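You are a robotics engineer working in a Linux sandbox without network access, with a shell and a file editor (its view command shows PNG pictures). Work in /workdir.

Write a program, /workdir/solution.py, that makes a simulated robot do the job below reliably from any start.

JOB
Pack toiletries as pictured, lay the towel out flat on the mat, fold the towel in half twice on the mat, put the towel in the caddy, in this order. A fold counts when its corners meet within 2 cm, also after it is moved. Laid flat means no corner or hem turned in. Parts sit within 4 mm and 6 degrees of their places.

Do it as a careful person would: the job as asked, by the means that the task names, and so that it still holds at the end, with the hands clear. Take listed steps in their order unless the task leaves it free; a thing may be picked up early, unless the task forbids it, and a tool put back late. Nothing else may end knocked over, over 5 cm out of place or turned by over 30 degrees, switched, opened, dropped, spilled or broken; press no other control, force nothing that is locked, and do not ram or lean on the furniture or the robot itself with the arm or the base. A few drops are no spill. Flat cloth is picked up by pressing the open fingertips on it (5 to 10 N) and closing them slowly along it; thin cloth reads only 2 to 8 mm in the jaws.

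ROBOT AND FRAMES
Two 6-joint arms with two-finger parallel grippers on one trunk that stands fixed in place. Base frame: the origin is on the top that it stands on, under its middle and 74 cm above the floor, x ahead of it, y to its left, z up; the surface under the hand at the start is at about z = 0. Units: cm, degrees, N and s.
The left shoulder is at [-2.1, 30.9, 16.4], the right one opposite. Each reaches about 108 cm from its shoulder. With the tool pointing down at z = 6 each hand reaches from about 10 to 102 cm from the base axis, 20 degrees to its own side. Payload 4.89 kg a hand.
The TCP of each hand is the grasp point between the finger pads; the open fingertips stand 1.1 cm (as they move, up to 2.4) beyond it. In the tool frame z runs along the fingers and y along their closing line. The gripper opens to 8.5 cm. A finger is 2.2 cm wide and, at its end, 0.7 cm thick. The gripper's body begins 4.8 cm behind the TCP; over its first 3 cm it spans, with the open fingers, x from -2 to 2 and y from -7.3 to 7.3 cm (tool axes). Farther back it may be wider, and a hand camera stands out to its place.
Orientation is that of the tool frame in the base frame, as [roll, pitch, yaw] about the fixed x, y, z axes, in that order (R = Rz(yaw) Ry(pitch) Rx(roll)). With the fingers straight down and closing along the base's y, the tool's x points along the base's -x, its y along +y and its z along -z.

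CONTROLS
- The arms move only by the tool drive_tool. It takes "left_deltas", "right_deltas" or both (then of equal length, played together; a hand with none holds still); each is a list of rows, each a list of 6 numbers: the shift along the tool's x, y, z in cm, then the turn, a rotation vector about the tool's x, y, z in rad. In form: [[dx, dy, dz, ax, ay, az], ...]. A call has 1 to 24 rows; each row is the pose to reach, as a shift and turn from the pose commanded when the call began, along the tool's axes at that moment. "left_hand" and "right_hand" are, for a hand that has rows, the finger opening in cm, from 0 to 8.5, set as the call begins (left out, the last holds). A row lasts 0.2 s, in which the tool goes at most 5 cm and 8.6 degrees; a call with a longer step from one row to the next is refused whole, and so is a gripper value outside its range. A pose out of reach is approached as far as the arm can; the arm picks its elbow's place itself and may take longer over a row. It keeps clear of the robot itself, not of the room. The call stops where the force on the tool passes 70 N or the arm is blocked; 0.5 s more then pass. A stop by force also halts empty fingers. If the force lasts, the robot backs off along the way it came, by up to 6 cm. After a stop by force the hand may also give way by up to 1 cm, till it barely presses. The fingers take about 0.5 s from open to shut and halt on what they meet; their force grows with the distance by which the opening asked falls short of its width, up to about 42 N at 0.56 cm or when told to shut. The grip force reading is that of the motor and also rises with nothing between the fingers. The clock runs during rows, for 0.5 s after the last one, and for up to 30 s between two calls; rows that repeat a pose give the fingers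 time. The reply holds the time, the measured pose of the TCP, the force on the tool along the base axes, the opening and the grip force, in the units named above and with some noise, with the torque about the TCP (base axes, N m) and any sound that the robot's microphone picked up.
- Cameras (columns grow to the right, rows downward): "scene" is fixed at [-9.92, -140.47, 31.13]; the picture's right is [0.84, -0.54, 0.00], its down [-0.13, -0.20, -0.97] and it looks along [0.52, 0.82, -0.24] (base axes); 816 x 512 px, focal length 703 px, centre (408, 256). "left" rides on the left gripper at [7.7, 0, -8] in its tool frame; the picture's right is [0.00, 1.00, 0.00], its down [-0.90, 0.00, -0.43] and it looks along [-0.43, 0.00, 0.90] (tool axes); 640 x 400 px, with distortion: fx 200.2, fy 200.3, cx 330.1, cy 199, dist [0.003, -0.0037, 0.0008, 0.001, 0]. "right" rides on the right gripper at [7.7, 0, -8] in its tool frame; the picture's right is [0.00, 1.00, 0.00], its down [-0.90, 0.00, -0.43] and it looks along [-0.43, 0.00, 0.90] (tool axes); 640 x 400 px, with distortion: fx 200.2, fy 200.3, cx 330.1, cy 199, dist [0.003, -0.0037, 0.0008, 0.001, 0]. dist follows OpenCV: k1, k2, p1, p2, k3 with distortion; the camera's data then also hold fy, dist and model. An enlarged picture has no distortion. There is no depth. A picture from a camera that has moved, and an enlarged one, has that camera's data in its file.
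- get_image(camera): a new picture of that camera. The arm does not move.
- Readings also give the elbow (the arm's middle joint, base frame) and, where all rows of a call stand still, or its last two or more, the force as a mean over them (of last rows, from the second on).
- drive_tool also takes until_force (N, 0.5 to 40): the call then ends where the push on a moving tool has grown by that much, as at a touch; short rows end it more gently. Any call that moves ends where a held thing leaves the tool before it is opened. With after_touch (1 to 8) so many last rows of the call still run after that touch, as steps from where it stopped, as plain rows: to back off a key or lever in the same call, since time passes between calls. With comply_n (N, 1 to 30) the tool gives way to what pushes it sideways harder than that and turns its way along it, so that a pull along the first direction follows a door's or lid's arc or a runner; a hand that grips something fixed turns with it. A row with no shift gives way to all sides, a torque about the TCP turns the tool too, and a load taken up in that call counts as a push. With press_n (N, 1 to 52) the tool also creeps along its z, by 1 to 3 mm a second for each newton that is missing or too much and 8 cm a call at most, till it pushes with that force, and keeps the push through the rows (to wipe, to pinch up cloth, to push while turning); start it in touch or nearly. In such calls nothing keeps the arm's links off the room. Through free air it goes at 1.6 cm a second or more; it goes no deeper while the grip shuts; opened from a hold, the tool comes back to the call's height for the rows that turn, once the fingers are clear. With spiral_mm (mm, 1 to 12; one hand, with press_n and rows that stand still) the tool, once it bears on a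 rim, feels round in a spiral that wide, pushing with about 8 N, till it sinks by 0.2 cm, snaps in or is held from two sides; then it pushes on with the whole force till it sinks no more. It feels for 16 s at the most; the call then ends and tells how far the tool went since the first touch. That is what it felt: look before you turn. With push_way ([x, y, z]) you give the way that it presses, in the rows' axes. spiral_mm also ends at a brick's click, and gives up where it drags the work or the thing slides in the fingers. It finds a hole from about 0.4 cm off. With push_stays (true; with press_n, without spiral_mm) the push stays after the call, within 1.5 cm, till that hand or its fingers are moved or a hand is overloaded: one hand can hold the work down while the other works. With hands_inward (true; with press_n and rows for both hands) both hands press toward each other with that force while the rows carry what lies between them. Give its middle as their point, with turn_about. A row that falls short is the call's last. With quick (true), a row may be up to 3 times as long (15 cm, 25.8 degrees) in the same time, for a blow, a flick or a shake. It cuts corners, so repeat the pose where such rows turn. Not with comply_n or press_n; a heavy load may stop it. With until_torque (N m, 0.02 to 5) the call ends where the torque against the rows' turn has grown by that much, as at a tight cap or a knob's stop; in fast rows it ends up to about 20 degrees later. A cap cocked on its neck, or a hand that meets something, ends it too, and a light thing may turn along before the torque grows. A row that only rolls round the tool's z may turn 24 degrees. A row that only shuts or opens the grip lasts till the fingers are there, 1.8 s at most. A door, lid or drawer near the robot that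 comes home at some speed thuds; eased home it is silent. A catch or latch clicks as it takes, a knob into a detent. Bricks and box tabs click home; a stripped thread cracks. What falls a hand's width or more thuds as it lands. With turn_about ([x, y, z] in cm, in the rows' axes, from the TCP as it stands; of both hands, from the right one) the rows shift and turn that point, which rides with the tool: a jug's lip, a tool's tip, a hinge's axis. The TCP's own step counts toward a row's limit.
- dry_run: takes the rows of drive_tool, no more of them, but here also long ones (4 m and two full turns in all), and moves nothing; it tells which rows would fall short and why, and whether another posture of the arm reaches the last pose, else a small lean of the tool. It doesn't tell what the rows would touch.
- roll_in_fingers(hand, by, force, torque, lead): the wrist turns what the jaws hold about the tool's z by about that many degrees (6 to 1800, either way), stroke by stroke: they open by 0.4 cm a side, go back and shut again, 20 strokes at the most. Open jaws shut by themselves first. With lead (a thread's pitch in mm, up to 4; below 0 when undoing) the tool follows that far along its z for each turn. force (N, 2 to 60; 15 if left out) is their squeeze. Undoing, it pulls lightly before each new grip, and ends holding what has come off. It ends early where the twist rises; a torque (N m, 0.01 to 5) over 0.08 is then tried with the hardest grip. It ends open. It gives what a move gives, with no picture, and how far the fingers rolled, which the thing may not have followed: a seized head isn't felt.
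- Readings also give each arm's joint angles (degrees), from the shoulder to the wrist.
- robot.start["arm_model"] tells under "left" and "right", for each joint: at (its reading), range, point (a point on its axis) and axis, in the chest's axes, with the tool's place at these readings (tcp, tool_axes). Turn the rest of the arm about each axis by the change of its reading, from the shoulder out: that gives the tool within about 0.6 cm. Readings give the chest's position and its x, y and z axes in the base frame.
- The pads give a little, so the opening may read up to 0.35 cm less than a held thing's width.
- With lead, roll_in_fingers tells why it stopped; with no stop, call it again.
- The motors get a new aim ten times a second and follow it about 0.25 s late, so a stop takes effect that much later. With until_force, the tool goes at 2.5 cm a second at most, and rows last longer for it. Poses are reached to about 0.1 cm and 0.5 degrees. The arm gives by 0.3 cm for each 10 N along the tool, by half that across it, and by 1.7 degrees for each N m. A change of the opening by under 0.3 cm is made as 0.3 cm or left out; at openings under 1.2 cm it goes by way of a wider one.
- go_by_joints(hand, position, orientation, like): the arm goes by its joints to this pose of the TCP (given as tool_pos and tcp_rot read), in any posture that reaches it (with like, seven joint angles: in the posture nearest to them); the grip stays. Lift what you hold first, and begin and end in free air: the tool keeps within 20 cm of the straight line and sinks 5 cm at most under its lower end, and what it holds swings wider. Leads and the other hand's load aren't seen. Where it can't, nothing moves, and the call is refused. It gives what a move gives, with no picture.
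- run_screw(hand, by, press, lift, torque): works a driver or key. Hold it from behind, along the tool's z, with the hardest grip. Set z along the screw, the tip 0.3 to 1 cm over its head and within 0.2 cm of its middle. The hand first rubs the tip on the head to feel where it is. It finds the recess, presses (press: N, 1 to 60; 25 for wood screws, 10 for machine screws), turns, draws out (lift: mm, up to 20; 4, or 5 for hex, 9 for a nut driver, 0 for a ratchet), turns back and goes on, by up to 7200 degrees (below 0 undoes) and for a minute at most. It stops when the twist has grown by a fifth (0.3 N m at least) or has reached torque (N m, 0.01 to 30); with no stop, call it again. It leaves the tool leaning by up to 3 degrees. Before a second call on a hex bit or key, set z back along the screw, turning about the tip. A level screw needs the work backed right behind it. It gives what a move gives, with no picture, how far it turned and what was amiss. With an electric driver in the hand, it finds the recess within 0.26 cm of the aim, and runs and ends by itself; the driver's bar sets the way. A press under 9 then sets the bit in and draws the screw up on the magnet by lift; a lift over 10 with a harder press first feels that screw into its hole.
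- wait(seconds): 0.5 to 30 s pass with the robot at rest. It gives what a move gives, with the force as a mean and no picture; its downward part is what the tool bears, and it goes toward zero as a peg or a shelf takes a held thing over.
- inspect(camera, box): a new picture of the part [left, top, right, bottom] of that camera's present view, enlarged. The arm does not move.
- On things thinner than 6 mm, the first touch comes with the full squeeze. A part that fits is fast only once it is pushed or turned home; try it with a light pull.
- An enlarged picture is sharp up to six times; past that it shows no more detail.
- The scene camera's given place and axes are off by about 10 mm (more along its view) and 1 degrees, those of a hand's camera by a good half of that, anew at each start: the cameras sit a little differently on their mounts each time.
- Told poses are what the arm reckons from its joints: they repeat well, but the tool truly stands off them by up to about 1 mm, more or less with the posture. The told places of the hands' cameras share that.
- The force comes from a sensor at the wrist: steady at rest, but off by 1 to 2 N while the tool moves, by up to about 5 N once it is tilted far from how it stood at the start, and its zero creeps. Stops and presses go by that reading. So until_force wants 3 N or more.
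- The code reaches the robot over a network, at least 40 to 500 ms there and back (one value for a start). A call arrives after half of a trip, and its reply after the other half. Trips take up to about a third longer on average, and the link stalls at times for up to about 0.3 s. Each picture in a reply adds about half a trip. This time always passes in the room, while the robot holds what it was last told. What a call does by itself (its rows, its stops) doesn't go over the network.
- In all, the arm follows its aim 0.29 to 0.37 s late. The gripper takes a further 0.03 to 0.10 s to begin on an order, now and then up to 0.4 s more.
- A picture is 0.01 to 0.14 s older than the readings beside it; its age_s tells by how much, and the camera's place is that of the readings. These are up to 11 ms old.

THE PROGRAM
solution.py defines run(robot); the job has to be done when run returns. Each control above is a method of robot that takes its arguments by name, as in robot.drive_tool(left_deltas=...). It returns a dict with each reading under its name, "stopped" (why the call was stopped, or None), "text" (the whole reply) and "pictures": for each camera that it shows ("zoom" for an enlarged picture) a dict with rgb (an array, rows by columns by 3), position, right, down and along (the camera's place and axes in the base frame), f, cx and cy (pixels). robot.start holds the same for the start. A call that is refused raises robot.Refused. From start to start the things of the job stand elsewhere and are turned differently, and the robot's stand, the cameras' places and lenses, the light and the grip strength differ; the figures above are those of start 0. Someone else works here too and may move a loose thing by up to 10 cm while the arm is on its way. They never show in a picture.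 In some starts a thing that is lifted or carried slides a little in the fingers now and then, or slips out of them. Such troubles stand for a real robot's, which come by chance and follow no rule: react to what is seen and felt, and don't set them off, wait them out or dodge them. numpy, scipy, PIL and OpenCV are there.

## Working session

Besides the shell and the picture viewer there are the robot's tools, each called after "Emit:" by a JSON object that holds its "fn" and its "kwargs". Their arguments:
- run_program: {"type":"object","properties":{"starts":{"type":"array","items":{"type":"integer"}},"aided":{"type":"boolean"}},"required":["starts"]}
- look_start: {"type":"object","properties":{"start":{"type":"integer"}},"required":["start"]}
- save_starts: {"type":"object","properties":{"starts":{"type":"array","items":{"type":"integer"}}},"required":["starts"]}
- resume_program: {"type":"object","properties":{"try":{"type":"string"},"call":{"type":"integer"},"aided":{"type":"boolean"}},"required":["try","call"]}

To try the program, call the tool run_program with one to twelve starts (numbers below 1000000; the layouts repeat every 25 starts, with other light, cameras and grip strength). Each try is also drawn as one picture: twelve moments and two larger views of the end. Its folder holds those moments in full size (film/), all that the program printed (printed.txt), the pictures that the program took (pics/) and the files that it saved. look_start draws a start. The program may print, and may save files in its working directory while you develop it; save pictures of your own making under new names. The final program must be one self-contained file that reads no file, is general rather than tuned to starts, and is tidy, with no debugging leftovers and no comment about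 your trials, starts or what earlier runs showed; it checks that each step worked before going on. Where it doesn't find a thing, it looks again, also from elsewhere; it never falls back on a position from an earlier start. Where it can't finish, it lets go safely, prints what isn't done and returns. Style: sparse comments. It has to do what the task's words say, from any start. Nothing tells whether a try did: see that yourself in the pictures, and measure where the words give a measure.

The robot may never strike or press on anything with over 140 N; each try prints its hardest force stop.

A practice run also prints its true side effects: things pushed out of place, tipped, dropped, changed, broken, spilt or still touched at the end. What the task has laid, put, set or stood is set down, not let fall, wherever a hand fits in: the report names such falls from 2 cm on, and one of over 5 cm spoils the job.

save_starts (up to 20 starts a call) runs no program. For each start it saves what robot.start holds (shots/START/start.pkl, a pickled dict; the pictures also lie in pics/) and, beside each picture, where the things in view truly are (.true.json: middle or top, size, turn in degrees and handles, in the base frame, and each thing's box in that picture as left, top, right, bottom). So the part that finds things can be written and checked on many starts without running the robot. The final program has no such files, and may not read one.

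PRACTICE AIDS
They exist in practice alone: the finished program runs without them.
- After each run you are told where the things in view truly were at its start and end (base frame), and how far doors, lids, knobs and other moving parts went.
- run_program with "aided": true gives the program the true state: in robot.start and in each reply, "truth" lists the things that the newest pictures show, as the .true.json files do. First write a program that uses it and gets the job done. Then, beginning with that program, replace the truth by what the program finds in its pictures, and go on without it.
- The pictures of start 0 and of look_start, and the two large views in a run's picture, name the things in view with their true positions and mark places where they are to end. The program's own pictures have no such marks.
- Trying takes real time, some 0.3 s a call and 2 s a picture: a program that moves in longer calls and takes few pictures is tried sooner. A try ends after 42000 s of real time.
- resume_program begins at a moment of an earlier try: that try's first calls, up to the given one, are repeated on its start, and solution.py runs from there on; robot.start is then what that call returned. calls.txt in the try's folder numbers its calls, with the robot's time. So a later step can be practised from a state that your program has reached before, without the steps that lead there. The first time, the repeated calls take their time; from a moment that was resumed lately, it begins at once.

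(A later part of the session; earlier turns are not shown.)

Emit:
{"fn": "run_program", "kwargs": {"starts": [520,34,323,519,307,313,521,508], "aided": true}}

```text
start 520: the program ran to its end; ended at 541 s after 272 calls; force stops 0; side effects: none; picture: runs/126_start520/film.png
truly, at the start (base frame, cm): caddy middle [26.9, -92.2, 1.6], turned -95.0 degrees; soap dish middle [31.5, -68.5, 1.3], turned -90.0 degrees; pink soap middle [40.0, -68.5, 1.6], turned -85.0 degrees; travel shampoo middle [46.0, -76.6, 5.1], turned 0.0 degrees; soap dish lid middle [48.3, -68.5, 1.5], turned -90.0 degrees; shampoo cap middle [35.0, -76.6, 1.3], turned 90.0 degrees; towel middle [32.4, -21.6, 0.4], its own corners [[18.9, 1.6, 0.6], [17.9, -42.5, 0.4], [45.4, -44.2, 0.4], [46.3, -0.2, 0.3]], 100% lying open; mat top [38.5, -33.0, 0.2], turned -90.0 degrees; caddy top [22.2, -91.8, 0.4], turned -95.0 degrees; mosquito trap middle [47.0, 4.5, 6.8], turned -90.0 degrees; emergency lantern middle [47.3, 16.4, 7.5], turned -90.0 degrees; white toiletry tray middle [40.0, -71.0, 0.6], turned -90.0 degrees; green lead middle [32.0, 13.8, 0.2]; wifi router middle [48.1, 27.8, 7.3], turned -90.0 degrees; yellow lead middle [22.5, 10.3, 0.2]
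truly, at the end (base frame, cm): caddy middle [26.9, -92.3, 1.6], turned -95.0 degrees; soap dish middle [39.9, -89.6, 1.3], turned -96.0 degrees; pink soap middle [40.0, -68.5, 1.6], turned -85.0 degrees; travel shampoo middle [46.0, -76.6, 5.1], turned 0.0 degrees; soap dish lid middle [33.0, -89.8, 2.9], turned -95.0 degrees; shampoo cap middle [35.0, -76.6, 1.3], turned 90.0 degrees; towel middle [32.4, -21.6, 0.4], its own corners [[18.9, 1.6, 0.6], [17.9, -42.5, 0.4], [45.4, -44.2, 0.4], [46.3, -0.2, 0.3]], 100% lying open; mat top [38.5, -33.0, 0.2], turned -90.0 degrees; caddy top [22.2, -91.8, 0.4], turned -95.0 degrees; white toiletry tray middle [40.0, -71.0, 0.6], turned -90.0 degrees; battery pack middle [47.1, 61.2, 6.9], turned -90.0 degrees; caddy leaflet middle [64.6, -82.0, 13.3], turned -90.0 degrees; charging chart middle [63.9, 39.0, 18.7], turned -90.0 degrees
Not done: packing the toiletries; laying out, folding and stowing the towel (the dish lid would not go into its place).

start 34: the program ran to its end; ended at 543 s after 293 calls; force stops 0; side effects: none; picture: runs/126_start34/film.png
truly, at the start (base frame, cm): caddy middle [33.3, -92.8, 1.6], turned -93.0 degrees; soap dish middle [28.5, -68.5, 1.3], turned -91.0 degrees; pink soap middle [37.0, -68.7, 1.6], turned -86.0 degrees; travel shampoo middle [42.8, -77.0, 5.1], turned -1.0 degrees; soap dish lid middle [45.3, -68.9, 1.5], turned -91.0 degrees; shampoo cap middle [31.8, -76.7, 1.3], turned 89.0 degrees; towel middle [42.1, -21.4, 0.4], its own corners [[27.9, 1.2, 0.3], [28.6, -43.0, 0.4], [56.2, -43.2, 0.4], [54.9, 0.8, 0.8]], 100% lying open; mat top [38.5, -33.0, 0.2], turned -90.0 degrees; caddy top [28.6, -92.5, 0.4], turned -93.0 degrees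; mosquito trap middle [46.7, 4.6, 6.8], turned -93.0 degrees; emergency lantern middle [47.3, 16.4, 7.5], turned -90.0 degrees; white toiletry tray middle [36.9, -71.2, 0.6], turned -91.0 degrees; green lead middle [32.0, 13.8, 0.2]; yellow lead middle [22.5, 10.3, 0.2]; wifi router middle [48.1, 27.8, 7.3], turned -90.0 degrees
truly, at the end (base frame, cm): caddy middle [33.3, -93.0, 1.6], turned -94.0 degrees; soap dish middle [46.3, -90.0, 1.3], turned -94.0 degrees; pink soap middle [37.0, -68.7, 1.6], turned -86.0 degrees; travel shampoo middle [45.6, -99.5, 5.1], turned -94.0 degrees; soap dish lid middle [46.3, -90.0, 2.6], turned -94.0 degrees; shampoo cap middle [45.6, -99.5, 9.5], turned 127.0 degrees; towel middle [42.1, -21.4, 0.4], its own corners [[27.9, 1.2, 0.3], [28.6, -43.0, 0.4], [56.2, -43.2, 0.4], [54.9, 0.8, 0.8]], 100% lying open; mat top [38.5, -33.0, 0.2], turned -90.0 degrees; caddy top [28.7, -92.7, 0.4], turned -94.0 degrees; caddy leaflet middle [64.3, -81.9, 13.3], turned -90.0 degrees; charging chart middle [63.9, 39.0, 18.7], turned -90.0 degrees; white toiletry tray middle [36.9, -71.2, 0.6], turned -91.0 degrees

start 323: the program ran to its end; ended at 793 s after 410 calls; force stops 0; side effects: none; picture: runs/126_start323/film.png
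truly, at the start (base frame, cm): caddy middle [36.0, -43.1, 1.6], turned -91.0 degrees; soap dish middle [31.5, -18.5, 1.3], turned -90.0 degrees; pink soap middle [40.0, -18.5, 1.6], turned -85.0 degrees; travel shampoo middle [46.0, -26.6, 5.1], turned 0.0 degrees; soap dish lid middle [48.3, -18.5, 1.5], turned -90.0 degrees; shampoo cap middle [35.0, -26.6, 1.3], turned 90.0 degrees; towel middle [33.5, 29.6, 0.4], its own corners [[16.9, 50.6, 0.4], [22.3, 6.8, 0.4], [49.8, 9.3, 0.4], [43.9, 52.7, 0.1]], 100% lying open; mat top [38.5, 17.0, 0.2], turned -90.0 degrees; caddy top [31.3, -43.0, 0.4], turned -91.0 degrees; caddy leaflet middle [64.6, -32.0, 13.3], turned -90.0 degrees; white toiletry tray middle [40.0, -21.0, 0.6], turned -90.0 degrees
truly, at the end (base frame, cm): caddy middle [36.1, -43.5, 1.6], turned -92.0 degrees; soap dish middle [48.9, -40.0, 1.3], turned -92.0 degrees; pink soap middle [39.9, -18.5, 1.6], turned -85.0 degrees; travel shampoo middle [48.6, -49.6, 5.1], turned -92.0 degrees; soap dish lid middle [48.9, -40.0, 2.6], turned -92.0 degrees; shampoo cap middle [48.6, -49.6, 9.5], turned -172.0 degrees; towel middle [33.5, 29.6, 0.4], its own corners [[16.9, 50.6, 0.4], [22.3, 6.8, 0.4], [49.8, 9.3, 0.4], [43.9, 52.7, 0.1]], 100% lying open; mat top [38.5, 17.0, 0.2], turned -90.0 degrees; caddy top [31.4, -43.3, 0.4], turned -92.0 degrees; caddy leaflet middle [65.1, -31.9, 13.3], turned -90.0 degrees; mosquito trap middle [47.0, 54.8, 6.9], turned -90.0 degrees; emergency lantern middle [47.3, 66.4, 7.5], turned -90.0 degrees; green lead middle [32.0, 63.8, 0.2]; yellow lead middle [22.5, 60.3, 0.2]; wifi router middle [48.1, 77.8, 7.3], turned -90.0 degrees; white toiletry tray middle [40.0, -21.0, 0.6], turned -90.0 degrees

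start 519: the program ran to its end; ended at 245 s after 137 calls; force stops 0; side effects: none; picture: runs/126_start519/film.png
truly, at the start (base frame, cm): caddy middle [36.5, -37.1, 1.6], turned -92.0 degrees; soap dish middle [22.2, -14.2, 1.3], turned -87.0 degrees; pink soap middle [30.7, -13.8, 1.6], turned -82.0 degrees; travel shampoo middle [37.1, -21.6, 5.1], turned 3.0 degrees; soap dish lid middle [39.0, -13.4, 1.5], turned -87.0 degrees; shampoo cap middle [26.1, -22.1, 1.3], turned 93.0 degrees; towel middle [37.0, 34.7, 0.5], its own corners [[17.9, 53.5, 0.3], [27.9, 11.3, 0.4], [54.9, 16.2, 0.4], [44.6, 54.8, 2.0]], 100% lying open; mat top [38.5, 22.0, 0.2], turned -90.0 degrees; caddy top [31.8, -36.9, 0.4], turned -92.0 degrees; caddy leaflet middle [64.6, -27.0, 13.3], turned -90.0 degrees; white toiletry tray middle [30.8, -16.3, 0.6], turned -87.0 degrees
truly, at the end (base frame, cm): caddy middle [36.5, -37.1, 1.6], turned -92.0 degrees; soap dish middle [49.4, -33.8, 1.3], turned -93.0 degrees; pink soap middle [30.7, -13.8, 1.6], turned -82.0 degrees; travel shampoo middle [37.1, -21.6, 5.1], turned 3.0 degrees; soap dish lid middle [42.8, -34.6, 3.1], turned -92.0 degrees; shampoo cap middle [26.1, -22.1, 1.3], turned 93.0 degrees; towel middle [37.0, 34.7, 0.5], its own corners [[17.9, 53.5, 0.3], [27.9, 11.3, 0.4], [54.9, 16.2, 0.4], [44.6, 54.8, 2.0]], 100% lying open; mat top [38.5, 22.0, 0.2], turned -90.0 degrees; caddy top [31.8, -36.9, 0.4], turned -92.0 degrees; caddy leaflet middle [64.6, -27.0, 13.3], turned -90.0 degrees; white toiletry tray middle [30.8, -16.3, 0.6], turned -87.0 degrees; mosquito trap middle [47.0, 59.5, 6.8], turned -90.0 degrees; emergency lantern middle [47.3, 71.4, 7.5], turned -90.0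 degrees; green lead middle [32.0, 68.8, 0.2]; yellow lead middle [22.5, 65.3, 0.2]
Not done: packing the toiletries; laying out, folding and stowing the towel (the dish lid was not found).

start 307: the program ran to its end; ended at 542 s after 273 calls; force stops 0; side effects: none; picture: runs/126_start307/film.png
truly, at the start (base frame, cm): caddy middle [36.3, -43.5, 1.6], turned -89.0 degrees; soap dish middle [28.3, -19.2, 1.3], turned -95.0 degrees; pink soap middle [36.8, -19.9, 1.6], turned -90.0 degrees; travel shampoo middle [42.1, -28.5, 5.1], turned -5.0 degrees; soap dish lid middle [45.1, -20.6, 1.5], turned -95.0 degrees; shampoo cap middle [31.1, -27.6, 1.3], turned 85.0 degrees; towel middle [36.8, 28.9, 0.4], its own corners [[23.5, 52.1, 1.0], [22.3, 8.1, 0.4], [49.8, 6.4, 0.4], [50.6, 49.8, 0.5]], 100% lying open; mat top [38.5, 17.0, 0.2], turned -90.0 degrees; caddy top [31.6, -43.6, 0.4], turned -89.0 degrees; caddy leaflet middle [64.6, -32.0, 13.3], turned -90.0 degrees
truly, at the end (base frame, cm): caddy middle [36.3, -43.5, 1.6], turned -89.0 degrees; soap dish middle [49.0, -39.5, 1.3], turned -89.0 degrees; pink soap middle [36.8, -19.9, 1.6], turned -90.0 degrees; travel shampoo middle [42.1, -28.5, 5.1], turned -5.0 degrees; soap dish lid middle [41.3, -41.0, 2.7], turned -89.0 degrees; shampoo cap middle [31.1, -27.6, 1.3], turned 85.0 degrees; towel middle [36.8, 28.9, 0.4], its own corners [[23.5, 52.1, 1.0], [22.3, 8.1, 0.4], [49.8, 6.4, 0.4], [50.6, 49.8, 0.5]], 100% lying open; mat top [38.5, 17.0, 0.2], turned -90.0 degrees; caddy top [31.6, -43.6, 0.4], turned -89.0 degrees; caddy leaflet middle [64.6, -32.0, 13.3], turned -90.0 degrees; white toiletry tray middle [36.6, -22.4, 0.6], turned -95.0 degrees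; mosquito trap middle [47.0, 54.5, 6.8], turned -90.0 degrees; emergency lantern middle [47.3, 66.4, 7.5], turned -90.0 degrees; green lead middle [32.0, 63.8, 0.2]; yellow lead middle [22.5, 60.3, 0.2]; wifi router middle [48.1, 77.8, 7.3], turned -90.0 degrees
Not done: packing the toiletries; laying out, folding and stowing the towel (the dish lid would not go into its place).

start 313: the program ran to its end; ended at 628 s after 272 calls; force stops 0; side effects: none; picture: runs/126_start313/film.png
truly, at the start (base frame, cm): caddy middle [34.4, -92.1, 1.6], turned -85.0 degrees; soap dish middle [31.5, -68.5, 1.3], turned -90.0 degrees; pink soap middle [40.0, -68.5, 1.6], turned -85.0 degrees; travel shampoo middle [46.0, -76.6, 5.1], turned 0.0 degrees; soap dish lid middle [48.3, -68.5, 1.5], turned -90.0 degrees; shampoo cap middle [35.0, -76.6, 1.3], turned 90.0 degrees; towel middle [31.7, -20.2, 0.4], its own corners [[19.1, 2.9, 0.6], [17.1, -41.0, 0.4], [44.6, -42.6, 0.4], [45.1, 0.7, 0.1]], 100% lying open; mat top [38.5, -33.0, 0.2], turned -90.0 degrees; caddy top [29.7, -92.5, 0.4], turned -85.0 degrees; mosquito trap middle [47.0, 4.6, 6.9], turned -89.0 degrees; white toiletry tray middle [40.0, -71.0, 0.6], turned -90.0 degrees; emergency lantern middle [47.3, 16.4, 7.5], turned -90.0 degrees; green lead middle [32.0, 13.8, 0.2]; yellow lead middle [22.5, 10.3, 0.2]; wifi router middle [48.1, 27.8, 7.3], turned -90.0 degrees; caddy leaflet middle [64.6, -82.0, 13.3], turned -90.0 degrees
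truly, at the end (base frame, cm): caddy middle [34.5, -92.3, 1.6], turned -85.0 degrees; soap dish middle [46.9, -87.4, 1.3], turned -85.0 degrees; pink soap middle [40.0, -68.5, 1.6], turned -85.0 degrees; travel shampoo middle [46.0, -76.6, 5.1], turned 0.0 degrees; soap dish lid middle [39.0, -88.6, 2.7], turned -85.0 degrees; shampoo cap middle [35.0, -76.6, 1.3], turned 90.0 degrees; towel middle [31.7, -20.2, 0.4], its own corners [[19.1, 2.9, 0.6], [17.1, -41.0, 0.4], [44.6, -42.6, 0.4], [45.1, 0.7, 0.1]], 100% lying open; mat top [38.5, -33.0, 0.2], turned -90.0 degrees; caddy top [29.8, -92.6, 0.4], turned -85.0 degrees; white toiletry tray middle [40.0, -71.0, 0.6], turned -90.0 degrees; caddy leaflet middle [64.6, -82.0, 13.3], turned -90.0 degrees; battery pack middle [47.1, 61.2, 6.9], turned -90.0 degrees; charging chart middle [63.9, 39.0, 18.7], turned -90.0 degrees
Not done: packing the toiletries; laying out, folding and stowing the towel (the dish lid would not go into its place).

start 521: the program ran to its end; ended at 574 s after 272 calls; force stops 0; side effects: none; picture: runs/126_start521/film.png
truly, at the start (base frame, cm): caddy middle [31.5, -92.5, 1.6], turned -88.0 degrees; soap dish middle [28.0, -69.1, 1.3], turned -87.0 degrees; pink soap middle [36.5, -68.7, 1.6], turned -82.0 degrees; travel shampoo middle [42.9, -76.5, 5.1], turned 3.0 degrees; soap dish lid middle [44.8, -68.3, 1.5], turned -87.0 degrees; shampoo cap middle [31.9, -77.0, 1.3], turned 93.0 degrees; towel middle [33.7, -21.5, 0.4], its own corners [[20.0, 1.6, 0.7], [19.4, -42.5, 0.4], [46.9, -44.0, 0.4], [47.5, -0.2, 0.7]], 100% lying open; mat top [38.5, -33.0, 0.2], turned -90.0 degrees; caddy top [26.8, -92.7, 0.4], turned -88.0 degrees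; mosquito trap middle [47.0, 4.5, 6.8], turned -90.0 degrees; emergency lantern middle [47.3, 16.4, 7.5], turned -90.0 degrees; green lead middle [32.0, 13.8, 0.2]; wifi router middle [48.1, 27.8, 7.3], turned -90.0 degrees; yellow lead middle [22.5, 10.3, 0.2]; white toiletry tray middle [36.7, -71.2, 0.6], turned -87.0 degrees
truly, at the end (base frame, cm): caddy middle [31.5, -92.5, 1.6], turned -88.0 degrees; soap dish middle [44.0, -88.2, 1.3], turned -88.0 degrees; pink soap middle [36.5, -68.7, 1.6], turned -82.0 degrees; travel shampoo middle [42.9, -76.5, 5.1], turned 3.0 degrees; soap dish lid middle [36.1, -89.3, 2.7], turned -91.0 degrees; shampoo cap middle [31.9, -77.0, 1.3], turned 93.0 degrees; towel middle [33.7, -21.5, 0.4], its own corners [[20.0, 1.6, 0.7], [19.4, -42.5, 0.4], [46.9, -44.0, 0.4], [47.5, -0.2, 0.7]], 100% lying open; mat top [38.5, -33.0, 0.2], turned -90.0 degrees; caddy top [26.8, -92.7, 0.4], turned -88.0 degrees; white toiletry tray middle [36.7, -71.2, 0.6], turned -87.0 degrees; caddy leaflet middle [64.5, -82.0, 13.3], turned -91.0 degrees; charging chart middle [63.9, 39.0, 18.7], turned -90.0 degrees
Not done: packing the toiletries; laying out, folding and stowing the towel (the dish lid would not go into its place).

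start 508: the program ran to its end; ended at 662 s after 293 calls; force stops 0; side effects: none; picture: runs/126_start508/film.png
truly, at the start (base frame, cm): caddy middle [31.1, -61.9, 1.6], turned -94.0 degrees; soap dish middle [31.5, -38.5, 1.3], turned -90.0 degrees; pink soap middle [40.0, -38.5, 1.6], turned -85.0 degrees; travel shampoo middle [46.0, -46.6, 5.1], turned 0.0 degrees; soap dish lid middle [48.3, -38.5, 1.5], turned -90.0 degrees; shampoo cap middle [35.0, -46.6, 1.3], turned 90.0 degrees; towel middle [37.8, 10.8, 0.5], its own corners [[23.0, 33.2, 1.0], [25.0, -10.7, 0.4], [52.3, -10.6, 0.4], [48.9, 29.9, 1.5]], 99% lying open; mat top [38.5, -3.0, 0.2], turned -90.0 degrees; caddy top [26.4, -61.5, 0.4], turned -94.0 degrees
truly, at the end (base frame, cm): caddy middle [31.1, -61.9, 1.6], turned -94.0 degrees; soap dish middle [44.0, -59.0, 1.3], turned -94.0 degrees; pink soap middle [40.0, -38.5, 1.6], turned -85.0 degrees; travel shampoo middle [46.0, -46.6, 5.1], turned 0.0 degrees; soap dish lid middle [36.2, -59.1, 2.7], turned -95.0 degrees; shampoo cap middle [35.0, -46.6, 1.3], turned 90.0 degrees; towel middle [37.8, 10.8, 0.5], its own corners [[23.0, 33.2, 1.0], [25.0, -10.7, 0.4], [52.3, -10.6, 0.4], [48.9, 29.9, 1.5]], 99% lying open; mat top [38.5, -3.0, 0.2], turned -90.0 degrees; caddy top [26.4, -61.5, 0.4], turned -94.0 degrees; white toiletry tray middle [40.0, -41.0, 0.6], turned -90.0 degrees; caddy leaflet middle [64.6, -52.0, 13.3], turned -90.0 degrees; emergency lantern middle [47.3, 46.4, 7.5], turned -90.0 degrees; wifi router middle [48.1, 57.8, 7.3], turned -90.0 degrees; charging chart middle [63.8, 69.0, 18.7], turned -90.0 degrees; green small plug middle [34.2, 58.5, 0.5], turned 0.0 degrees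; green wide plug middle [29.8, 58.7, 0.5], turned 0.0 degrees
Not done: packing the toiletries; laying out, folding and stowing the towel (the dish lid would not go into its place).
```

```bash
cd /workdir && cat > v.sh <<'EOF'
#!/bin/bash
# v.sh RUN_startN PATTERN LINES : log from first match
f=runs/$1/log.txt; n=$(grep -n "$2" $f | head -1 | cut -d: -f1)
sed -n "$n,\$p" $f | grep -v "look_down_on r\| rise r\|# hollow" | sed 's/, /,/g; s/  */ /g; s/until_force/uf/; s/right_hand/h/; s/ F=[^ ]*//; s/ t=[^ ]*//; s/(right hand)//; s/_look_down_on_r//' | cut -c1-${4:-140} | head -$3
EOF
chmod +x v.sh; for s in 520 307 519 313; do echo == $s; ./v.sh 126_start$s "TAG .dish lid" 34; done
```

```text
== 520
 # TAG [dish lid k0.40]
74 _drop r p=[33.77,-90.05,7.26] r=[-179.8,-0.4,84.5] o=6.75 g=0.1 {'h': 6.7} 
 = soap dish lid [33.0,-89.8,2.9] -95.0 35
 # SETBACK _drop:raise Setback
w077
 # seated dish lid [ 0.39 -0.35 0. ] [ 0. 0. -0.46] 0.78 2.78 [ 26.85 -92.09 0. -5.75]
w079
w081
 # upright dish lid [ 33.11 -89.77 1.21 82.48] 3.46
 # other [ 33.59 -89.79 2.06 -95.49] 32.92 0.31
 # resettle dish lid [ 33.06 -89.74 2.88 -95.49] [8.62 5.82 1.95] 0 [ 27.65 -89.16 1.37 -95.75]
82 resettle r p=[32.25,-89.71,14.6] r=[146.9,0.6,84.2] o=7.88 g=0.0 {'h': 7.8} 
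 # blocked [-0.84 0.08]
 # slide [ 33.06 -89.74 2.88 -95.49] 32.92 [ 30.97 -89.53 2.88 -95.49]
84 slide r p=[32.59,-89.67,14.58] r=[179.7,-0.2,174.5] o=4.17 g=0.1 {'h': 4.1} 
85 slide r p=[32.51,-89.73,7.74] r=[-179.9,0.0,174.5] o=4.17 g=0.0 {'uf': 6} 
86 slide r p=[32.51,-89.72,6.8] r=[-180.0,0.0,174.5] o=4.2 g=0.1 {'uf': 4} STOP row 5 : touch 
87 slide r p=[30.1,-89.51,6.19] r=[-179.9,0.0,174.5] o=4.17 g=0.1 {'press_n': 3} 
 # SETBACK make_room:raise Setback
w090
 # seated dish lid [ 0.39 -0.35 0. ] [ 0. 0. -0.98] 0.79 2.81 [ 26.84 -92.08 0. -5.77]
w092
w094
 # upright dish lid [ 33.21 -89.71 0.92 84.4 ] 2.55
 # other [ 33.6 -89.75 2.14 -95.74] 33.39 0.34
 # resettle dish lid [ 33.07 -89.7 2.96 -95.74] [8.62 5.82 1.95] 0 [ 27.64 -89.14 1.37 -95.77]
95 resettle r p=[32.22,-89.63,14.46] r=[146.6,0.0,84.4] o=7.88 g=0.0 {'h': 7.8} 
 # blocked [-0.83 0.08]
 # slide [ 33.07 -89.7 2.96 -95.74] 33.39 [ 30.99 -89.49 2.96 -95.74]
97 slide r p=[32.6,-89.72,14.5] r=[-179.9,0.0,174.3] o=4.17 g=0.1 {'h': 4.1} 
98 slide r p=[32.5,-89.61,7.91] r=[-179.9,0.0,174.2] o=4.17 g=0.1 {'uf': 6} 
99 slide r p=[32.5,-89.62,6.84] r=[-180.0,0.0,174.2] o=4.2 g=0.1 {'uf': 4} STOP row 5 : touch 
100 slide r p=[30.14,-89.36,6.17] r=[-179.9,0.0,174.2] o=4.17 g=0.0 {'press_n': 3} 
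 # SETBACK make_room:raise Setback
== 307
 # TAG [dish lid k0.28]
75 _drop r p=[41.65,-40.97,7.29] r=[179.8,0.2,90.7] o=6.77 g=0.1 {'h': 6.7} 
 = soap dish lid [41.3,-41.0,2.7] -89.0 28
 # SETBACK _drop:raise Setback
w078
 # seated dish lid [-0.23 -0.27 0. ] [0. 0. 0.38] 0.79 2.75 [ 36.24 -43.56 0. 0.87]
w080
w082
 # upright dish lid [ 41.25 -40.9 1.46 90.89] 1.05
 # other [ 41.74 -40.91 1.72 -89.16] 28.10 0.25
 # resettle dish lid [ 41.28 -40.92 2.58 -89.16] [8.62 5.82 1.95] 0 [ 36.69 -40.55 1.37 -89.13]
83 resettle r p=[40.63,-40.95,14.55] r=[152.2,0.0,90.9] o=7.88 g=0.1 {'h': 7.8} 
 # blocked [-0.88 -0.01]
 # slide [ 41.28 -40.92 2.58 -89.16] 28.10 [ 39.08 -40.95 2.58 -89.16]
85 slide r p=[40.9,-40.94,14.47] r=[-180.0,0.4,-179.4] o=4.16 g=0.1 {'h': 4.1} 
86 slide r p=[40.78,-40.92,7.6] r=[179.9,0.3,-178.9] o=4.16 g=0.1 {'uf': 6} 
87 slide r p=[40.89,-40.93,6.47] r=[-180.0,0.1,-179.0] o=4.16 g=0.6 {'uf': 4} STOP row 5 : touch 
88 slide r p=[38.32,-40.95,5.46] r=[-180.0,0.0,-179.0] o=4.16 g=0.1 {'press_n': 3} 
 # SETBACK make_room:raise Setback
w091
 # seated dish lid [-0.21 -0.25 0. ] [0. 0. 0.46] 0.80 2.64 [ 36.23 -43.57 0. 0.86]
w093
w095
 # upright dish lid [ 41.36 -40.94 1.15 90.8 ] 1.24
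 # other [ 40.78 -40.93 3.49 -89.16] 152.23 0.28
 # resettle dish lid [ 41.23 -40.93 2.63 -89.16] [8.62 5.82 1.95] 0 [ 36.69 -40.56 1.37 -89.14]
96 resettle r p=[40.55,-40.97,14.57] r=[152.1,0.4,90.5] o=7.88 g=0.0 {'h': 7.8} 
 # blocked [-0.88 -0.01]
 # slide [ 41.23 -40.93 2.63 -89.16] 27.77 [ 39.02 -40.96 2.63 -89.16]
98 slide r p=[40.88,-40.89,14.48] r=[180.0,0.1,-178.8] o=4.16 g=0.0 {'h': 4.1} 
99 slide r p=[40.71,-40.91,7.63] r=[-180.0,0.0,-179.4] o=4.16 g=0.1 {'uf': 6} 
100 slide r p=[40.74,-40.92,6.44] r=[179.9,0.0,-179.4] o=4.16 g=0.2 {'uf': 4} STOP row 5 : touch 
101 slide r p=[38.21,-41.02,5.46] r=[-180.0,0.0,-179.4] o=4.16 g=0.1 {'press_n': 3} 
 # SETBACK make_room:raise Setback
== 519
 # TAG [dish lid k0.44]
75 _drop r p=[43.73,-34.67,7.23] r=[179.8,0.3,87.6] o=6.79 g=0.1 {'h': 6.7} 
 = soap dish lid [42.8,-34.6,3.1] -92.0 39
 # SETBACK _drop:raise Setback
w078
 # seated dish lid [ 0.37 -0.24 0. ] [ 0. 0. -0.5] 0.81 3.03 [ 36.47 -37.1 0. -2.57]
w080
w082
 # upright dish lid [ 44.26 -33.62 5.42 -178.13] 3.87
 # other [ 44.38 -33.53 5.29 -178.65] 9.81 3.52
 # resettle dish lid [ 44.26 -33.62 6.39 1.87] [8.62 5.82 1.95] 0 [ 37.1 -34.12 1.37 -92.57]
83 resettle r p=[44.3,-33.58,14.39] r=[-179.9,-0.1,-178.0] o=7.87 g=0.2 {'h': 7.8} 
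84 grip r p=[44.24,-33.66,7.86] r=[-179.9,-0.1,-178.0] o=7.87 g=0.1 {'uf': 6} 
85 grip r p=[44.23,-33.66,7.86] r=[-179.9,-0.1,-178.0] o=5.09 g=0.1 {'h': 5.1} 
86 grip r p=[44.23,-33.66,7.86] r=[-179.9,-0.1,-178.0] o=8.4 g=0.0 {'h': 8.3} 
 # SETBACK grip:raise Setback
w089
 # seated dish lid [ 0.37 -0.25 0. ] [ 0. 0. -0.45] 0.80 2.83 [ 36.47 -37.1 0. -2.56]
w091
w093
 # upright dish lid [ 43.01 -34.56 1.1 88.39] 3.28
 # other [ 43.45 -34.64 2.23 -92.27] 36.97 2.15
w095
 # upright dish lid [ 49.39 -33.8 -0.62 86.98] 2.89
 # other [ 49.54 -33.88 -0.74 86.17] 7.40 2.67
96 whereabouts r p=[37.95,-31.1,26.01] r=[179.9,-0.2,89.9] o=8.4 g=0.0 {'h': 8.5} 
w097_whereabouts_r
w099
w101
 # upright dish lid [ 43.07 -34.53 1. 88.76] 3.91
 # other [ 43.46 -34.64 2.2 88.04] 36.89 2.17
w103
 # upright dish lid [ 49.38 -33.82 -0.6 86.95] 2.79
 # other [ 49.4 -33.85 -0.62 86.52] 2.65 2.73
== 313
 # TAG [dish lid k0.32]
74 _drop r p=[40.28,-89.15,7.26] r=[-180.0,0.2,94.6] o=6.76 g=0.0 {'h': 6.7} 
 = soap dish lid [39.1,-88.6,2.7] -87.0 28
 # SETBACK _drop:raise Setback
w077
 # seated dish lid [-0.28 -0.26 0. ] [0. 0. 0.33] 0.79 2.57 [ 34.59 -92.2 0. 4.21]
w079
w081
 # upright dish lid [ 39.13 -88.68 1.46 92.92] 1.54
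 # other [ 39.62 -88.63 1.76 -86.87] 28.22 0.39
 # resettle dish lid [ 39.16 -88.64 2.62 -86.87] [8.62 5.82 1.95] 0 [ 34.87 -89.17 1.38 -85.79]
82 resettle r p=[38.49,-88.66,14.49] r=[151.6,1.2,92.6] o=7.85 g=0.1 {'h': 7.8} 
 # blocked [-0.88 -0.05]
 # slide [ 39.16 -88.64 2.62 -86.87] 28.22 [ 36.96 -88.76 2.62 -86.87]
84 slide r p=[38.72,-88.65,14.55] r=[179.7,0.1,-177.0] o=4.15 g=0.1 {'h': 4.1} 
85 slide r p=[38.65,-88.67,7.55] r=[-179.8,-0.4,-176.5] o=4.15 g=0.0 {'uf': 6} 
86 slide r p=[38.64,-88.67,6.5] r=[-179.9,-0.4,-176.5] o=4.15 g=0.5 {'uf': 4} STOP row 5 : touch 
 = soap dish lid [39.1,-88.6,2.7] -87.0 27
87 slide r p=[36.14,-88.83,5.48] r=[-179.9,0.1,-177.0] o=4.15 g=0.1 {'press_n': 3} 
 # SETBACK make_room:raise Setback
w090
 # seated dish lid [-0.25 -0.23 0. ] [ 0. 0. -0.07] 0.80 2.53 [ 34.61 -92.22 0. 4.23]
w092
w094
 # upright dish lid [ 39.26 -88.6 1.17 93.12] 1.58
 # other [ 38.64 -88.61 3.53 -86.53] 151.75 0.47
 # resettle dish lid [ 39.1 -88.61 2.67 -86.53] [8.62 5.82 1.95] 0 [ 34.88 -89.19 1.38 -85.77]
95 resettle r p=[38.37,-88.57,14.57] r=[151.7,1.4,92.8] o=7.85 g=0.0 {'h': 7.8} 
 # blocked [-0.88 -0.05]
 # slide [ 39.1 -88.61 2.67 -86.53] 28.25 [ 36.9 -88.74 2.67 -86.53]
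97 slide r p=[38.75,-88.6,14.53] r=[179.9,-0.2,-176.6] o=4.15 g=0.0 {'h': 4.1} 
98 slide r p=[38.57,-88.61,7.6] r=[179.9,-0.1,-176.7] o=4.15 g=0.0 {'uf': 6} 
99 slide r p=[38.6,-88.62,6.48] r=[-179.9,0.3,-176.2] o=4.15 g=0.1 {'uf': 4} STOP row 5 : touch 
 = soap dish lid [39.1,-88.6,2.7] -86.0 27
```

```bash
cd /workdir && for s in 34 323; do echo == $s; ./v.sh 126_start$s "TAG .dish lid" 2000 | grep "TAG\|SETBACK\|# resettle\|# slide\|# other\|= shampoo cap\|= soap dish lid\|# press" | cut -c1-100 | awk '{k=substr($0,1,12)} k==p && k ~ /=/ {last=$0; next} {if (last) print last; last=""; print; p=k}' | head -120 | tr '\n' ';' | sed 's/shampoo cap/cap/g; s/soap dish lid/lid/g; s/dish lid/lid/g; s/:raise Setback;/\n/g'; done; echo; for s in 520 307 519 313 521 508; do echo "$s: $(grep -B300 -m1 'upright dish lid' runs/126_start$s/log.txt | grep 'TAG\|SETBACK' | sed 's/:raise Setback//; s/  # //' | tr '\n' ' ')"; done
```

```text
== 34
 # TAG [lid k0.18]; = lid [37.8,-91.0,1.5] -94.0 0; # SETBACK _drop
 # slide [ 37.75 -90.93 1.33 -93.82] 0.00 [ 35.26 -90.77 1.33 -93.82]; = lid [35.2,-90.7,1.5] -93.0 0; # SETBACK make_room
 = lid [36.1,-91.0,5.6] -93.0 0; = lid [46.2,-89.9,2.7] -94.0 0; # press [ 0.03 -0.06 0.06]; = lid [46.3,-89.9,2.7] -94.0 0; = lid [46.3,-89.9,2.6] -94.0 0; # press [ 0. -0.03 -0.08]; = cap [36.1,-91.1,5.4] 85.0 0; = cap [40.2,-94.8,11.9] 85.0 0; # TAG [cap k0.44]; = cap [32.7,-96.5,1.7] 26.0 90; # SETBACK _drop
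 = cap [26.8,-99.4,1.7] -154.0 90; = cap [25.6,-99.9,1.7] 26.0 90; # other [ 25.99 -100.64 1.73 116.02] 90.89 0.65; # resettle cap [ 25.64 -99.93 1.71 -63.99] [1.58 2.54 2.54] 0 [ 34.02 -89.87 1.67 -93.88]; # slide [ 25.64 -99.93 1.71 -63.99] 0.00 [ 27.89 -98.83 1.71 -63.99]; = cap [25.7,-100.0,1.7] 28.0 88; = cap [26.9,-99.4,1.7] -159.0 89; # SETBACK make_room
 = cap [26.3,-99.7,1.7] 26.0 90; # other [ 26.01 -98.87 1.89 -63.18] 86.92 0.70; # resettle cap [ 26.36 -99.58 1.93 -63.52] [1.58 2.54 2.54] 0 [ 34.01 -89.86 1.67 -93.89]; # slide [ 26.36 -99.58 1.93 -63.52] 0.00 [ 28.6 -98.46 1.93 -63.52]; = cap [26.4,-99.7,1.7] 26.0 90; = cap [27.6,-99.0,1.7] -154.0 90; # SETBACK make_room
 # other [ 27.32 -98.33 1.63 -63.31] 81.82 0.72; # resettle cap [ 27.67 -99.02 1.74 -63.06] [1.58 2.54 2.54] 0 [ 34. -89.89 1.67 -93.87]; = cap [27.7,-99.0,1.7] -154.0 90; = cap [33.9,-89.9,1.7] 176.0 90; # SETBACK pack
 # other [ 33.79 -90.64 1.57 -118.62] 86.36 0.73; # resettle cap [ 33.84 -89.85 1.62 -93.86] [1.58 2.54 2.54] 52 [ 33.47 -97.85 1.19 -93.87]; = cap [33.8,-89.8,1.7] 177.0 90; = cap [33.5,-97.7,1.3] -140.0 180; # SETBACK pack
 # other [ 33.31 -97.91 0.46 1.4 ] 11.20 1.25; # resettle cap [ 33.43 -97.68 1.31 -90. ] [2.54 2.54 1.58] 0 [ 34. -89.89 1.19 -93.86]; = cap [34.1,-90.0,2.8] -144.0 180; = cap [34.1,-89.9,1.3] -144.0 180; # SETBACK pack
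 # other [ 34. -90.17 0.5 82.57] 11.70 1.35; # resettle cap [ 34.07 -89.91 1.36 -90. ] [2.54 2.54 1.58] 52 [ 33.49 -97.88 1.67 -93.87]; = cap [34.0,-89.9,1.3] -143.0 180; = cap [33.5,-97.9,1.7] 176.0 90; # SETBACK pack
 # other [ 33.52 -97.11 1.67 102.92] 93.46 0.68; # resettle cap [ 33.47 -97.9 1.62 -93.67] [1.58 2.54 2.54] 0 [ 34. -89.92 1.67 -93.85]; = cap [34.0,-90.0,3.4] 177.0 90; = cap [34.1,-90.0,1.7] 176.0 90; # SETBACK pack
 # other [ 34.03 -90.73 1.53 106.53] 85.88 0.77; # resettle cap [ 34.09 -89.95 1.59 -94.04] [1.58 2.54 2.54] 52 [ 33.47 -97.89 1.19 -93.85]; = cap [34.1,-89.9,1.7] 177.0 90; = cap [33.5,-97.7,1.3] 130.0 0; # SETBACK pack
 # other [ 33.35 -97.93 0.32 -175.48] 10.10 1.17; = cap [36.2,-91.1,5.5] 126.0 0; = cap [45.6,-99.5,9.7] 126.0 0; = lid [46.3,-90.0,2.6] -94.0 0; = cap [45.6,-99.6,9.6] 126.0 0; # press [ 0.02 -0.09 -0.13]; = cap [45.6,-99.6,9.7] 126.0 0; = cap [45.6,-99.5,9.5] 127.0 0; # STAGE packed;== 323
 # TAG [lid k0.46]; = lid [42.3,-40.2,3.1] -91.0 39; # SETBACK _drop
 # other [ 43.62 -39.44 5.59 -0.21] 2.65 3.43; # resettle lid [ 43.68 -39.44 6.33 0.09] [8.62 5.82 1.95] 0 [ 36.62 -39.98 1.37 -91.26]; = lid [42.1,-40.2,3.0] -91.0 37; # SETBACK grip
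 # other [ 42.76 -40.2 2.14 -91.26] 34.54 2.16; # other [ 48.85 -39.51 -0.49 88.42] 17.41 1.21; # resettle lid [ 48.98 -39.46 0.23 -91.73] [8.62 5.82 1.95] 0 [ 36.64 -39.99 1.37 -91.26]; = lid [42.1,-40.2,3.0] -91.0 36; = lid [42.0,-40.2,2.9] -91.0 35; # slide [ 48.98 -39.46 0.23 -91.73] 0.00 [ 51.48 -39.54 0.23 -91.73]; = lid [43.6,-40.3,2.9] -92.0 34; # SETBACK make_room
 # other [ 50.95 -39.65 -0.91 -92.38] 11.53 1.43; # resettle lid [ 50.63 -39.59 0.31 -92.21] [8.62 5.82 1.95] 0 [ 38.28 -40.01 1.37 -92.05]; = lid [42.8,-40.2,2.7] -92.0 28; = lid [42.7,-40.2,2.7] -92.0 27; # slide [ 50.63 -39.59 0.31 -92.21] 0.00 [ 48.13 -39.49 0.31 -92.21]; = lid [41.3,-40.3,2.7] -91.0 27; # SETBACK make_room
 = lid [41.1,-40.3,2.7] -91.0 27; # other [ 49.07 -39.63 -0.77 -91.34] 6.15 1.56; # resettle lid [ 48.93 -39.65 0.31 -91.52] [8.62 5.82 1.95] 0 [ 36.76 -40.06 1.37 -91.59]; # slide [ 48.93 -39.65 0.31 -91.52] 0.00 [ 46.43 -39.59 0.31 -91.52]; = lid [39.4,-40.4,2.7] -91.0 27; # SETBACK make_room
 = lid [39.3,-40.3,2.7] -91.0 27; # other [ 46.98 -39.71 -0.01 88.61] 21.43 1.50; # resettle lid [ 47.23 -39.59 0.3 -91.29] [8.62 5.82 1.95] 0 [ 35.07 -40.15 1.37 -91.13]; = lid [39.2,-40.3,1.5] -91.0 0; # slide [ 47.23 -39.59 0.3 -91.29] 0.00 [ 49.73 -39.65 0.3 -91.29]; = lid [40.5,-40.4,1.5] -92.0 0; # SETBACK make_room
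 # other [ 48.56 -39.73 0.04 88.48] 21.68 1.30; # resettle lid [ 48.82 -39.68 0.33 -91.63] [8.62 5.82 1.95] 0 [ 36.5 -40.15 1.37 -91.59]; # slide [ 48.82 -39.68 0.33 -91.63] 0.00 [ 46.32 -39.61 0.33 -91.63]; = lid [39.1,-40.3,1.5] -91.0 0; # SETBACK make_room
 # other [ 46.91 -39.65 0.02 89.19] 21.73 1.61; # resettle lid [ 47.17 -39.58 0.3 -91.16] [8.62 5.82 1.95] 0 [ 35.01 -40.13 1.37 -91.04]; # slide [ 47.17 -39.58 0.3 -91.16] 0.00 [ 49.67 -39.63 0.3 -91.16]; = lid [40.5,-40.3,1.5] -92.0 0; # SETBACK make_room
 # other [ 48.54 -39.67 0.01 88.63] 21.63 1.28; # resettle lid [ 48.79 -39.59 0.33 -91.84] [8.62 5.82 1.95] 0 [ 36.48 -40.04 1.37 -91.87]; # slide [ 48.79 -39.59 0.33 -91.84] 0.00 [ 46.29 -39.51 0.33 -91.84]; = lid [39.1,-40.2,1.5] -91.0 0; # SETBACK make_room
 = lid [39.0,-40.2,1.5] -91.0 0; # other [ 46.89 -39.51 -0. 89.24] 21.59 1.57; # resettle lid [ 47.15 -39.44 0.28 -91.21] [8.62 5.82 1.95] 0 [ 35.02 -39.99 1.37 -91.17]; = lid [39.1,-40.2,1.5] -91.0 0; # slide [ 47.15 -39.44 0.28 -91.21] 0.00 [ 49.65 -39.49 0.28 -91.21]; = lid [40.5,-40.3,1.5] -92.0 0; # SETBACK make_room
 = lid [40.6,-40.3,1.5] -92.0 0; # other [ 48.6 -39.54 0.12 88.48] 22.19 1.45; # other [ 40.6 -40.25 0.42 88.16] 3.16 0.82; # slide [ 40.58 -40.26 1.39 -91.83] 0.00 [ 38.08 -40.18 1.39 -91.83]; = lid [38.0,-40.2,1.5] -91.0 0; # SETBACK make_room
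 = lid [38.7,-41.1,5.6] -91.0 0; = lid [48.9,-39.5,2.7] -91.0 0; # press [0.09 0.04 0.1 ]; = lid [48.9,-39.5,2.7] -92.0 0; = lid [48.9,-39.6,2.6] -92.0 0; # press [0.03 0. 0.08]; = cap [35.7,-21.5,1.3] 93.0 0; # SETBACK pick:expect(apart(pose,self.poses[part]) < 0.5 and sig; # other [ 35.73 -21.34 0.5 88.44] 6.81 1.40; # slide [ 35.77 -21.46 1.25 -85.33] 0.00 [ 33.27 -21.46 1.25 -85.33]; = cap [33.0,-21.5,1.3] 93.0 0; # SETBACK make_room
 = cap [32.9,-21.5,1.3] 93.0 0; = cap [44.1,-45.5,11.9] 91.0 0; # TAG [cap k0.54]; = cap [44.1,-45.5,3.9] 94.0 0; # SETBACK _drop
 # other [ 44.55 -46.23 2.5 98.34] 27.16 0.99; # resettle cap [ 44.41 -45.8 3.05 -38.24] [2.54 2.54 1.58] 0 [ 36.71 -40.01 1.19 -91.79]; = lid [48.9,-39.6,2.6] -91.0 0; = lid [49.0,-39.6,2.6] -91.0 0; # slide [ 44.41 -45.8 3.05 -8.32] 0.00 [ 42.86 -47.76 3.05 -8.32]; = lid [48.9,-40.0,2.6] -92.0 0; = cap [42.9,-46.8,3.5] 93.0 36; # SETBACK make_room
 = cap [38.3,-47.4,1.3] 155.0 180; # other [ 38. -47.62 0.67 -97.25] 18.53 1.32; # resettle cap [ 38.29 -47.39 1.31 -90. ] [2.54 2.54 1.58] 0 [ 36.69 -40.36 1.19 -92.05]; = cap [36.7,-40.4,2.8] 153.0 180; = cap [36.7,-40.4,1.3] 153.0 180; # SETBACK pack
 # other [ 36.42 -40.78 0.59 179.37] 22.47 1.28; # resettle cap [ 36.68 -40.37 1.34 -90. ] [2.54 2.54 1.58] 52 [ 36.43 -48.34 1.67 -92.05]; = cap [36.4,-48.4,3.0] 178.0 90; = cap [36.5,-48.4,1.7] 178.0 90; # SETBACK pack
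 # other [ 36.48 -47.55 1.71 -102.04] 94.34 0.68; # resettle cap [ 36.44 -48.34 1.65 -92.25] [1.58 2.54 2.54] 0 [ 36.7 -40.4 1.67 -92.02]; = cap [36.4,-48.4,1.7] 178.0 90; = cap [36.9,-40.5,1.7] 178.0 90; # SETBACK pack
 # other [ 36.95 -39.63 1.67 -129.02] 94.75 0.69; # resettle cap [ 36.92 -40.42 1.61 -92.33] [1.58 2.54 2.54] 52 [ 36.43 -48.37 1.19 -92.05]; = cap [36.9,-40.4,1.7] 178.0 90; = cap [36.4,-48.4,1.3] -171.0 0; # SETBACK pack
 # other [ 36.36 -48.52 0.42 86.31] 9.02 1.08; = cap [36.4,-48.4,1.3] -170.0 0; = cap [48.6,-49.6,9.6] -173.0 0; # press [ 0.04 -0.03 -0.08]; = cap [48.6,-49.6,9.7] -172.0 0; = cap [48.6,-49.6,9.5] -172.0 0; # STAGE packed;
520: TAG [soap dish k0.19] SETBACK _drop SETBACK make_room 
307: TAG [soap dish k0.49] SETBACK _drop SETBACK make_room 
519: TAG [soap dish k0.46] SETBACK _drop SETBACK make_room 
313: TAG [soap dish k0.23] SETBACK _drop SETBACK make_room 
521: TAG [soap dish k0.44] SETBACK _drop SETBACK make_room 
508: TAG [soap dish k0.40] SETBACK _drop SETBACK make_room SETBACK make_room SETBACK place:expect(arm.move(at_height(arm.pose, goal[2, 3] + a SETBACK pack 
```

```bash
cd /workdir && wc -l src/*.py && cat build.sh && cat ed.py && cat tmp/dc.py
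```

```text
  247 src/a_core.py
  242 src/b_vision.py
  406 src/c_pack.py
  485 src/d_towel.py
   27 src/e_run.py
   63 src/z_dev.py
 1470 total
#!/bin/bash
# build.sh [extra.py]: dev build;  build.sh final: without notes and harness
cd /workdir
if [ "$1" = final ]; then cat src/[a-e]_*.py | grep -v '^ *note(' > solution.py; else cat src/[a-e]_*.py src/z_dev.py $1 > solution.py; fi
python3 -m py_compile solution.py; python3 -m pyflakes solution.py 2>/dev/null
A,V,P,T,R=['/workdir/src/'+n+'.py' for n in ('a_core','b_vision','c_pack','d_towel','e_run')]
def sub(path, a, b):
    s=open(path).read(); assert s.count(a)==1,(path,a,s.count(a)); open(path,'w').write(s.replace(a,b))
def between(path, a, b, new):
    s=open(path).read(); i=s.index(a); j=s.index(b,i) if b else len(s); open(path,'w').write(s[:i]+new+s[j:])
_pack = Packer.pack
Packer.pack = lambda self, part: _pack(self, part) if part is not SOAP else None
Folder.run = lambda self: None
_place = Packer.place
_dropped = set()
def _drop(self, part, held):
    if part in _dropped or part in (BOTTLE,): return _place(self, part, held)
    _dropped.add(part)
    rng = np.random.default_rng(int(abs(self.arm.mount[0, 3]) * 1e5) + len(_dropped))
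    arm = self.arm
    above = max(self.CARRY_HEIGHT, part.seat[2] + 2.2) - part.seat[2]
    self.carry(part, held, self.caddy @ frame(2.7, 2, self.CARRY_HEIGHT, -90), self.CARRY_HEIGHT)
    self.follow_caddy(arm.look(), 0.5)
    goal = self.seat(part) @ inv(held)
    a, b = at_height(arm.pose, goal[2, 3] + above), shifted(goal, z=above)
    k = rng.uniform(0.35, 0.95) if part is CAP else rng.uniform(0.15, 0.5)
    expect(arm.move(a, shifted(a, *k * (spot(b) - spot(a))), step=1.6))
    note('TAG', f'[{part.name} k{k:.2f}]')
    arm.stay(opening=part.grip_width + 0.8)
    raise Setback
Packer.place = _drop
```

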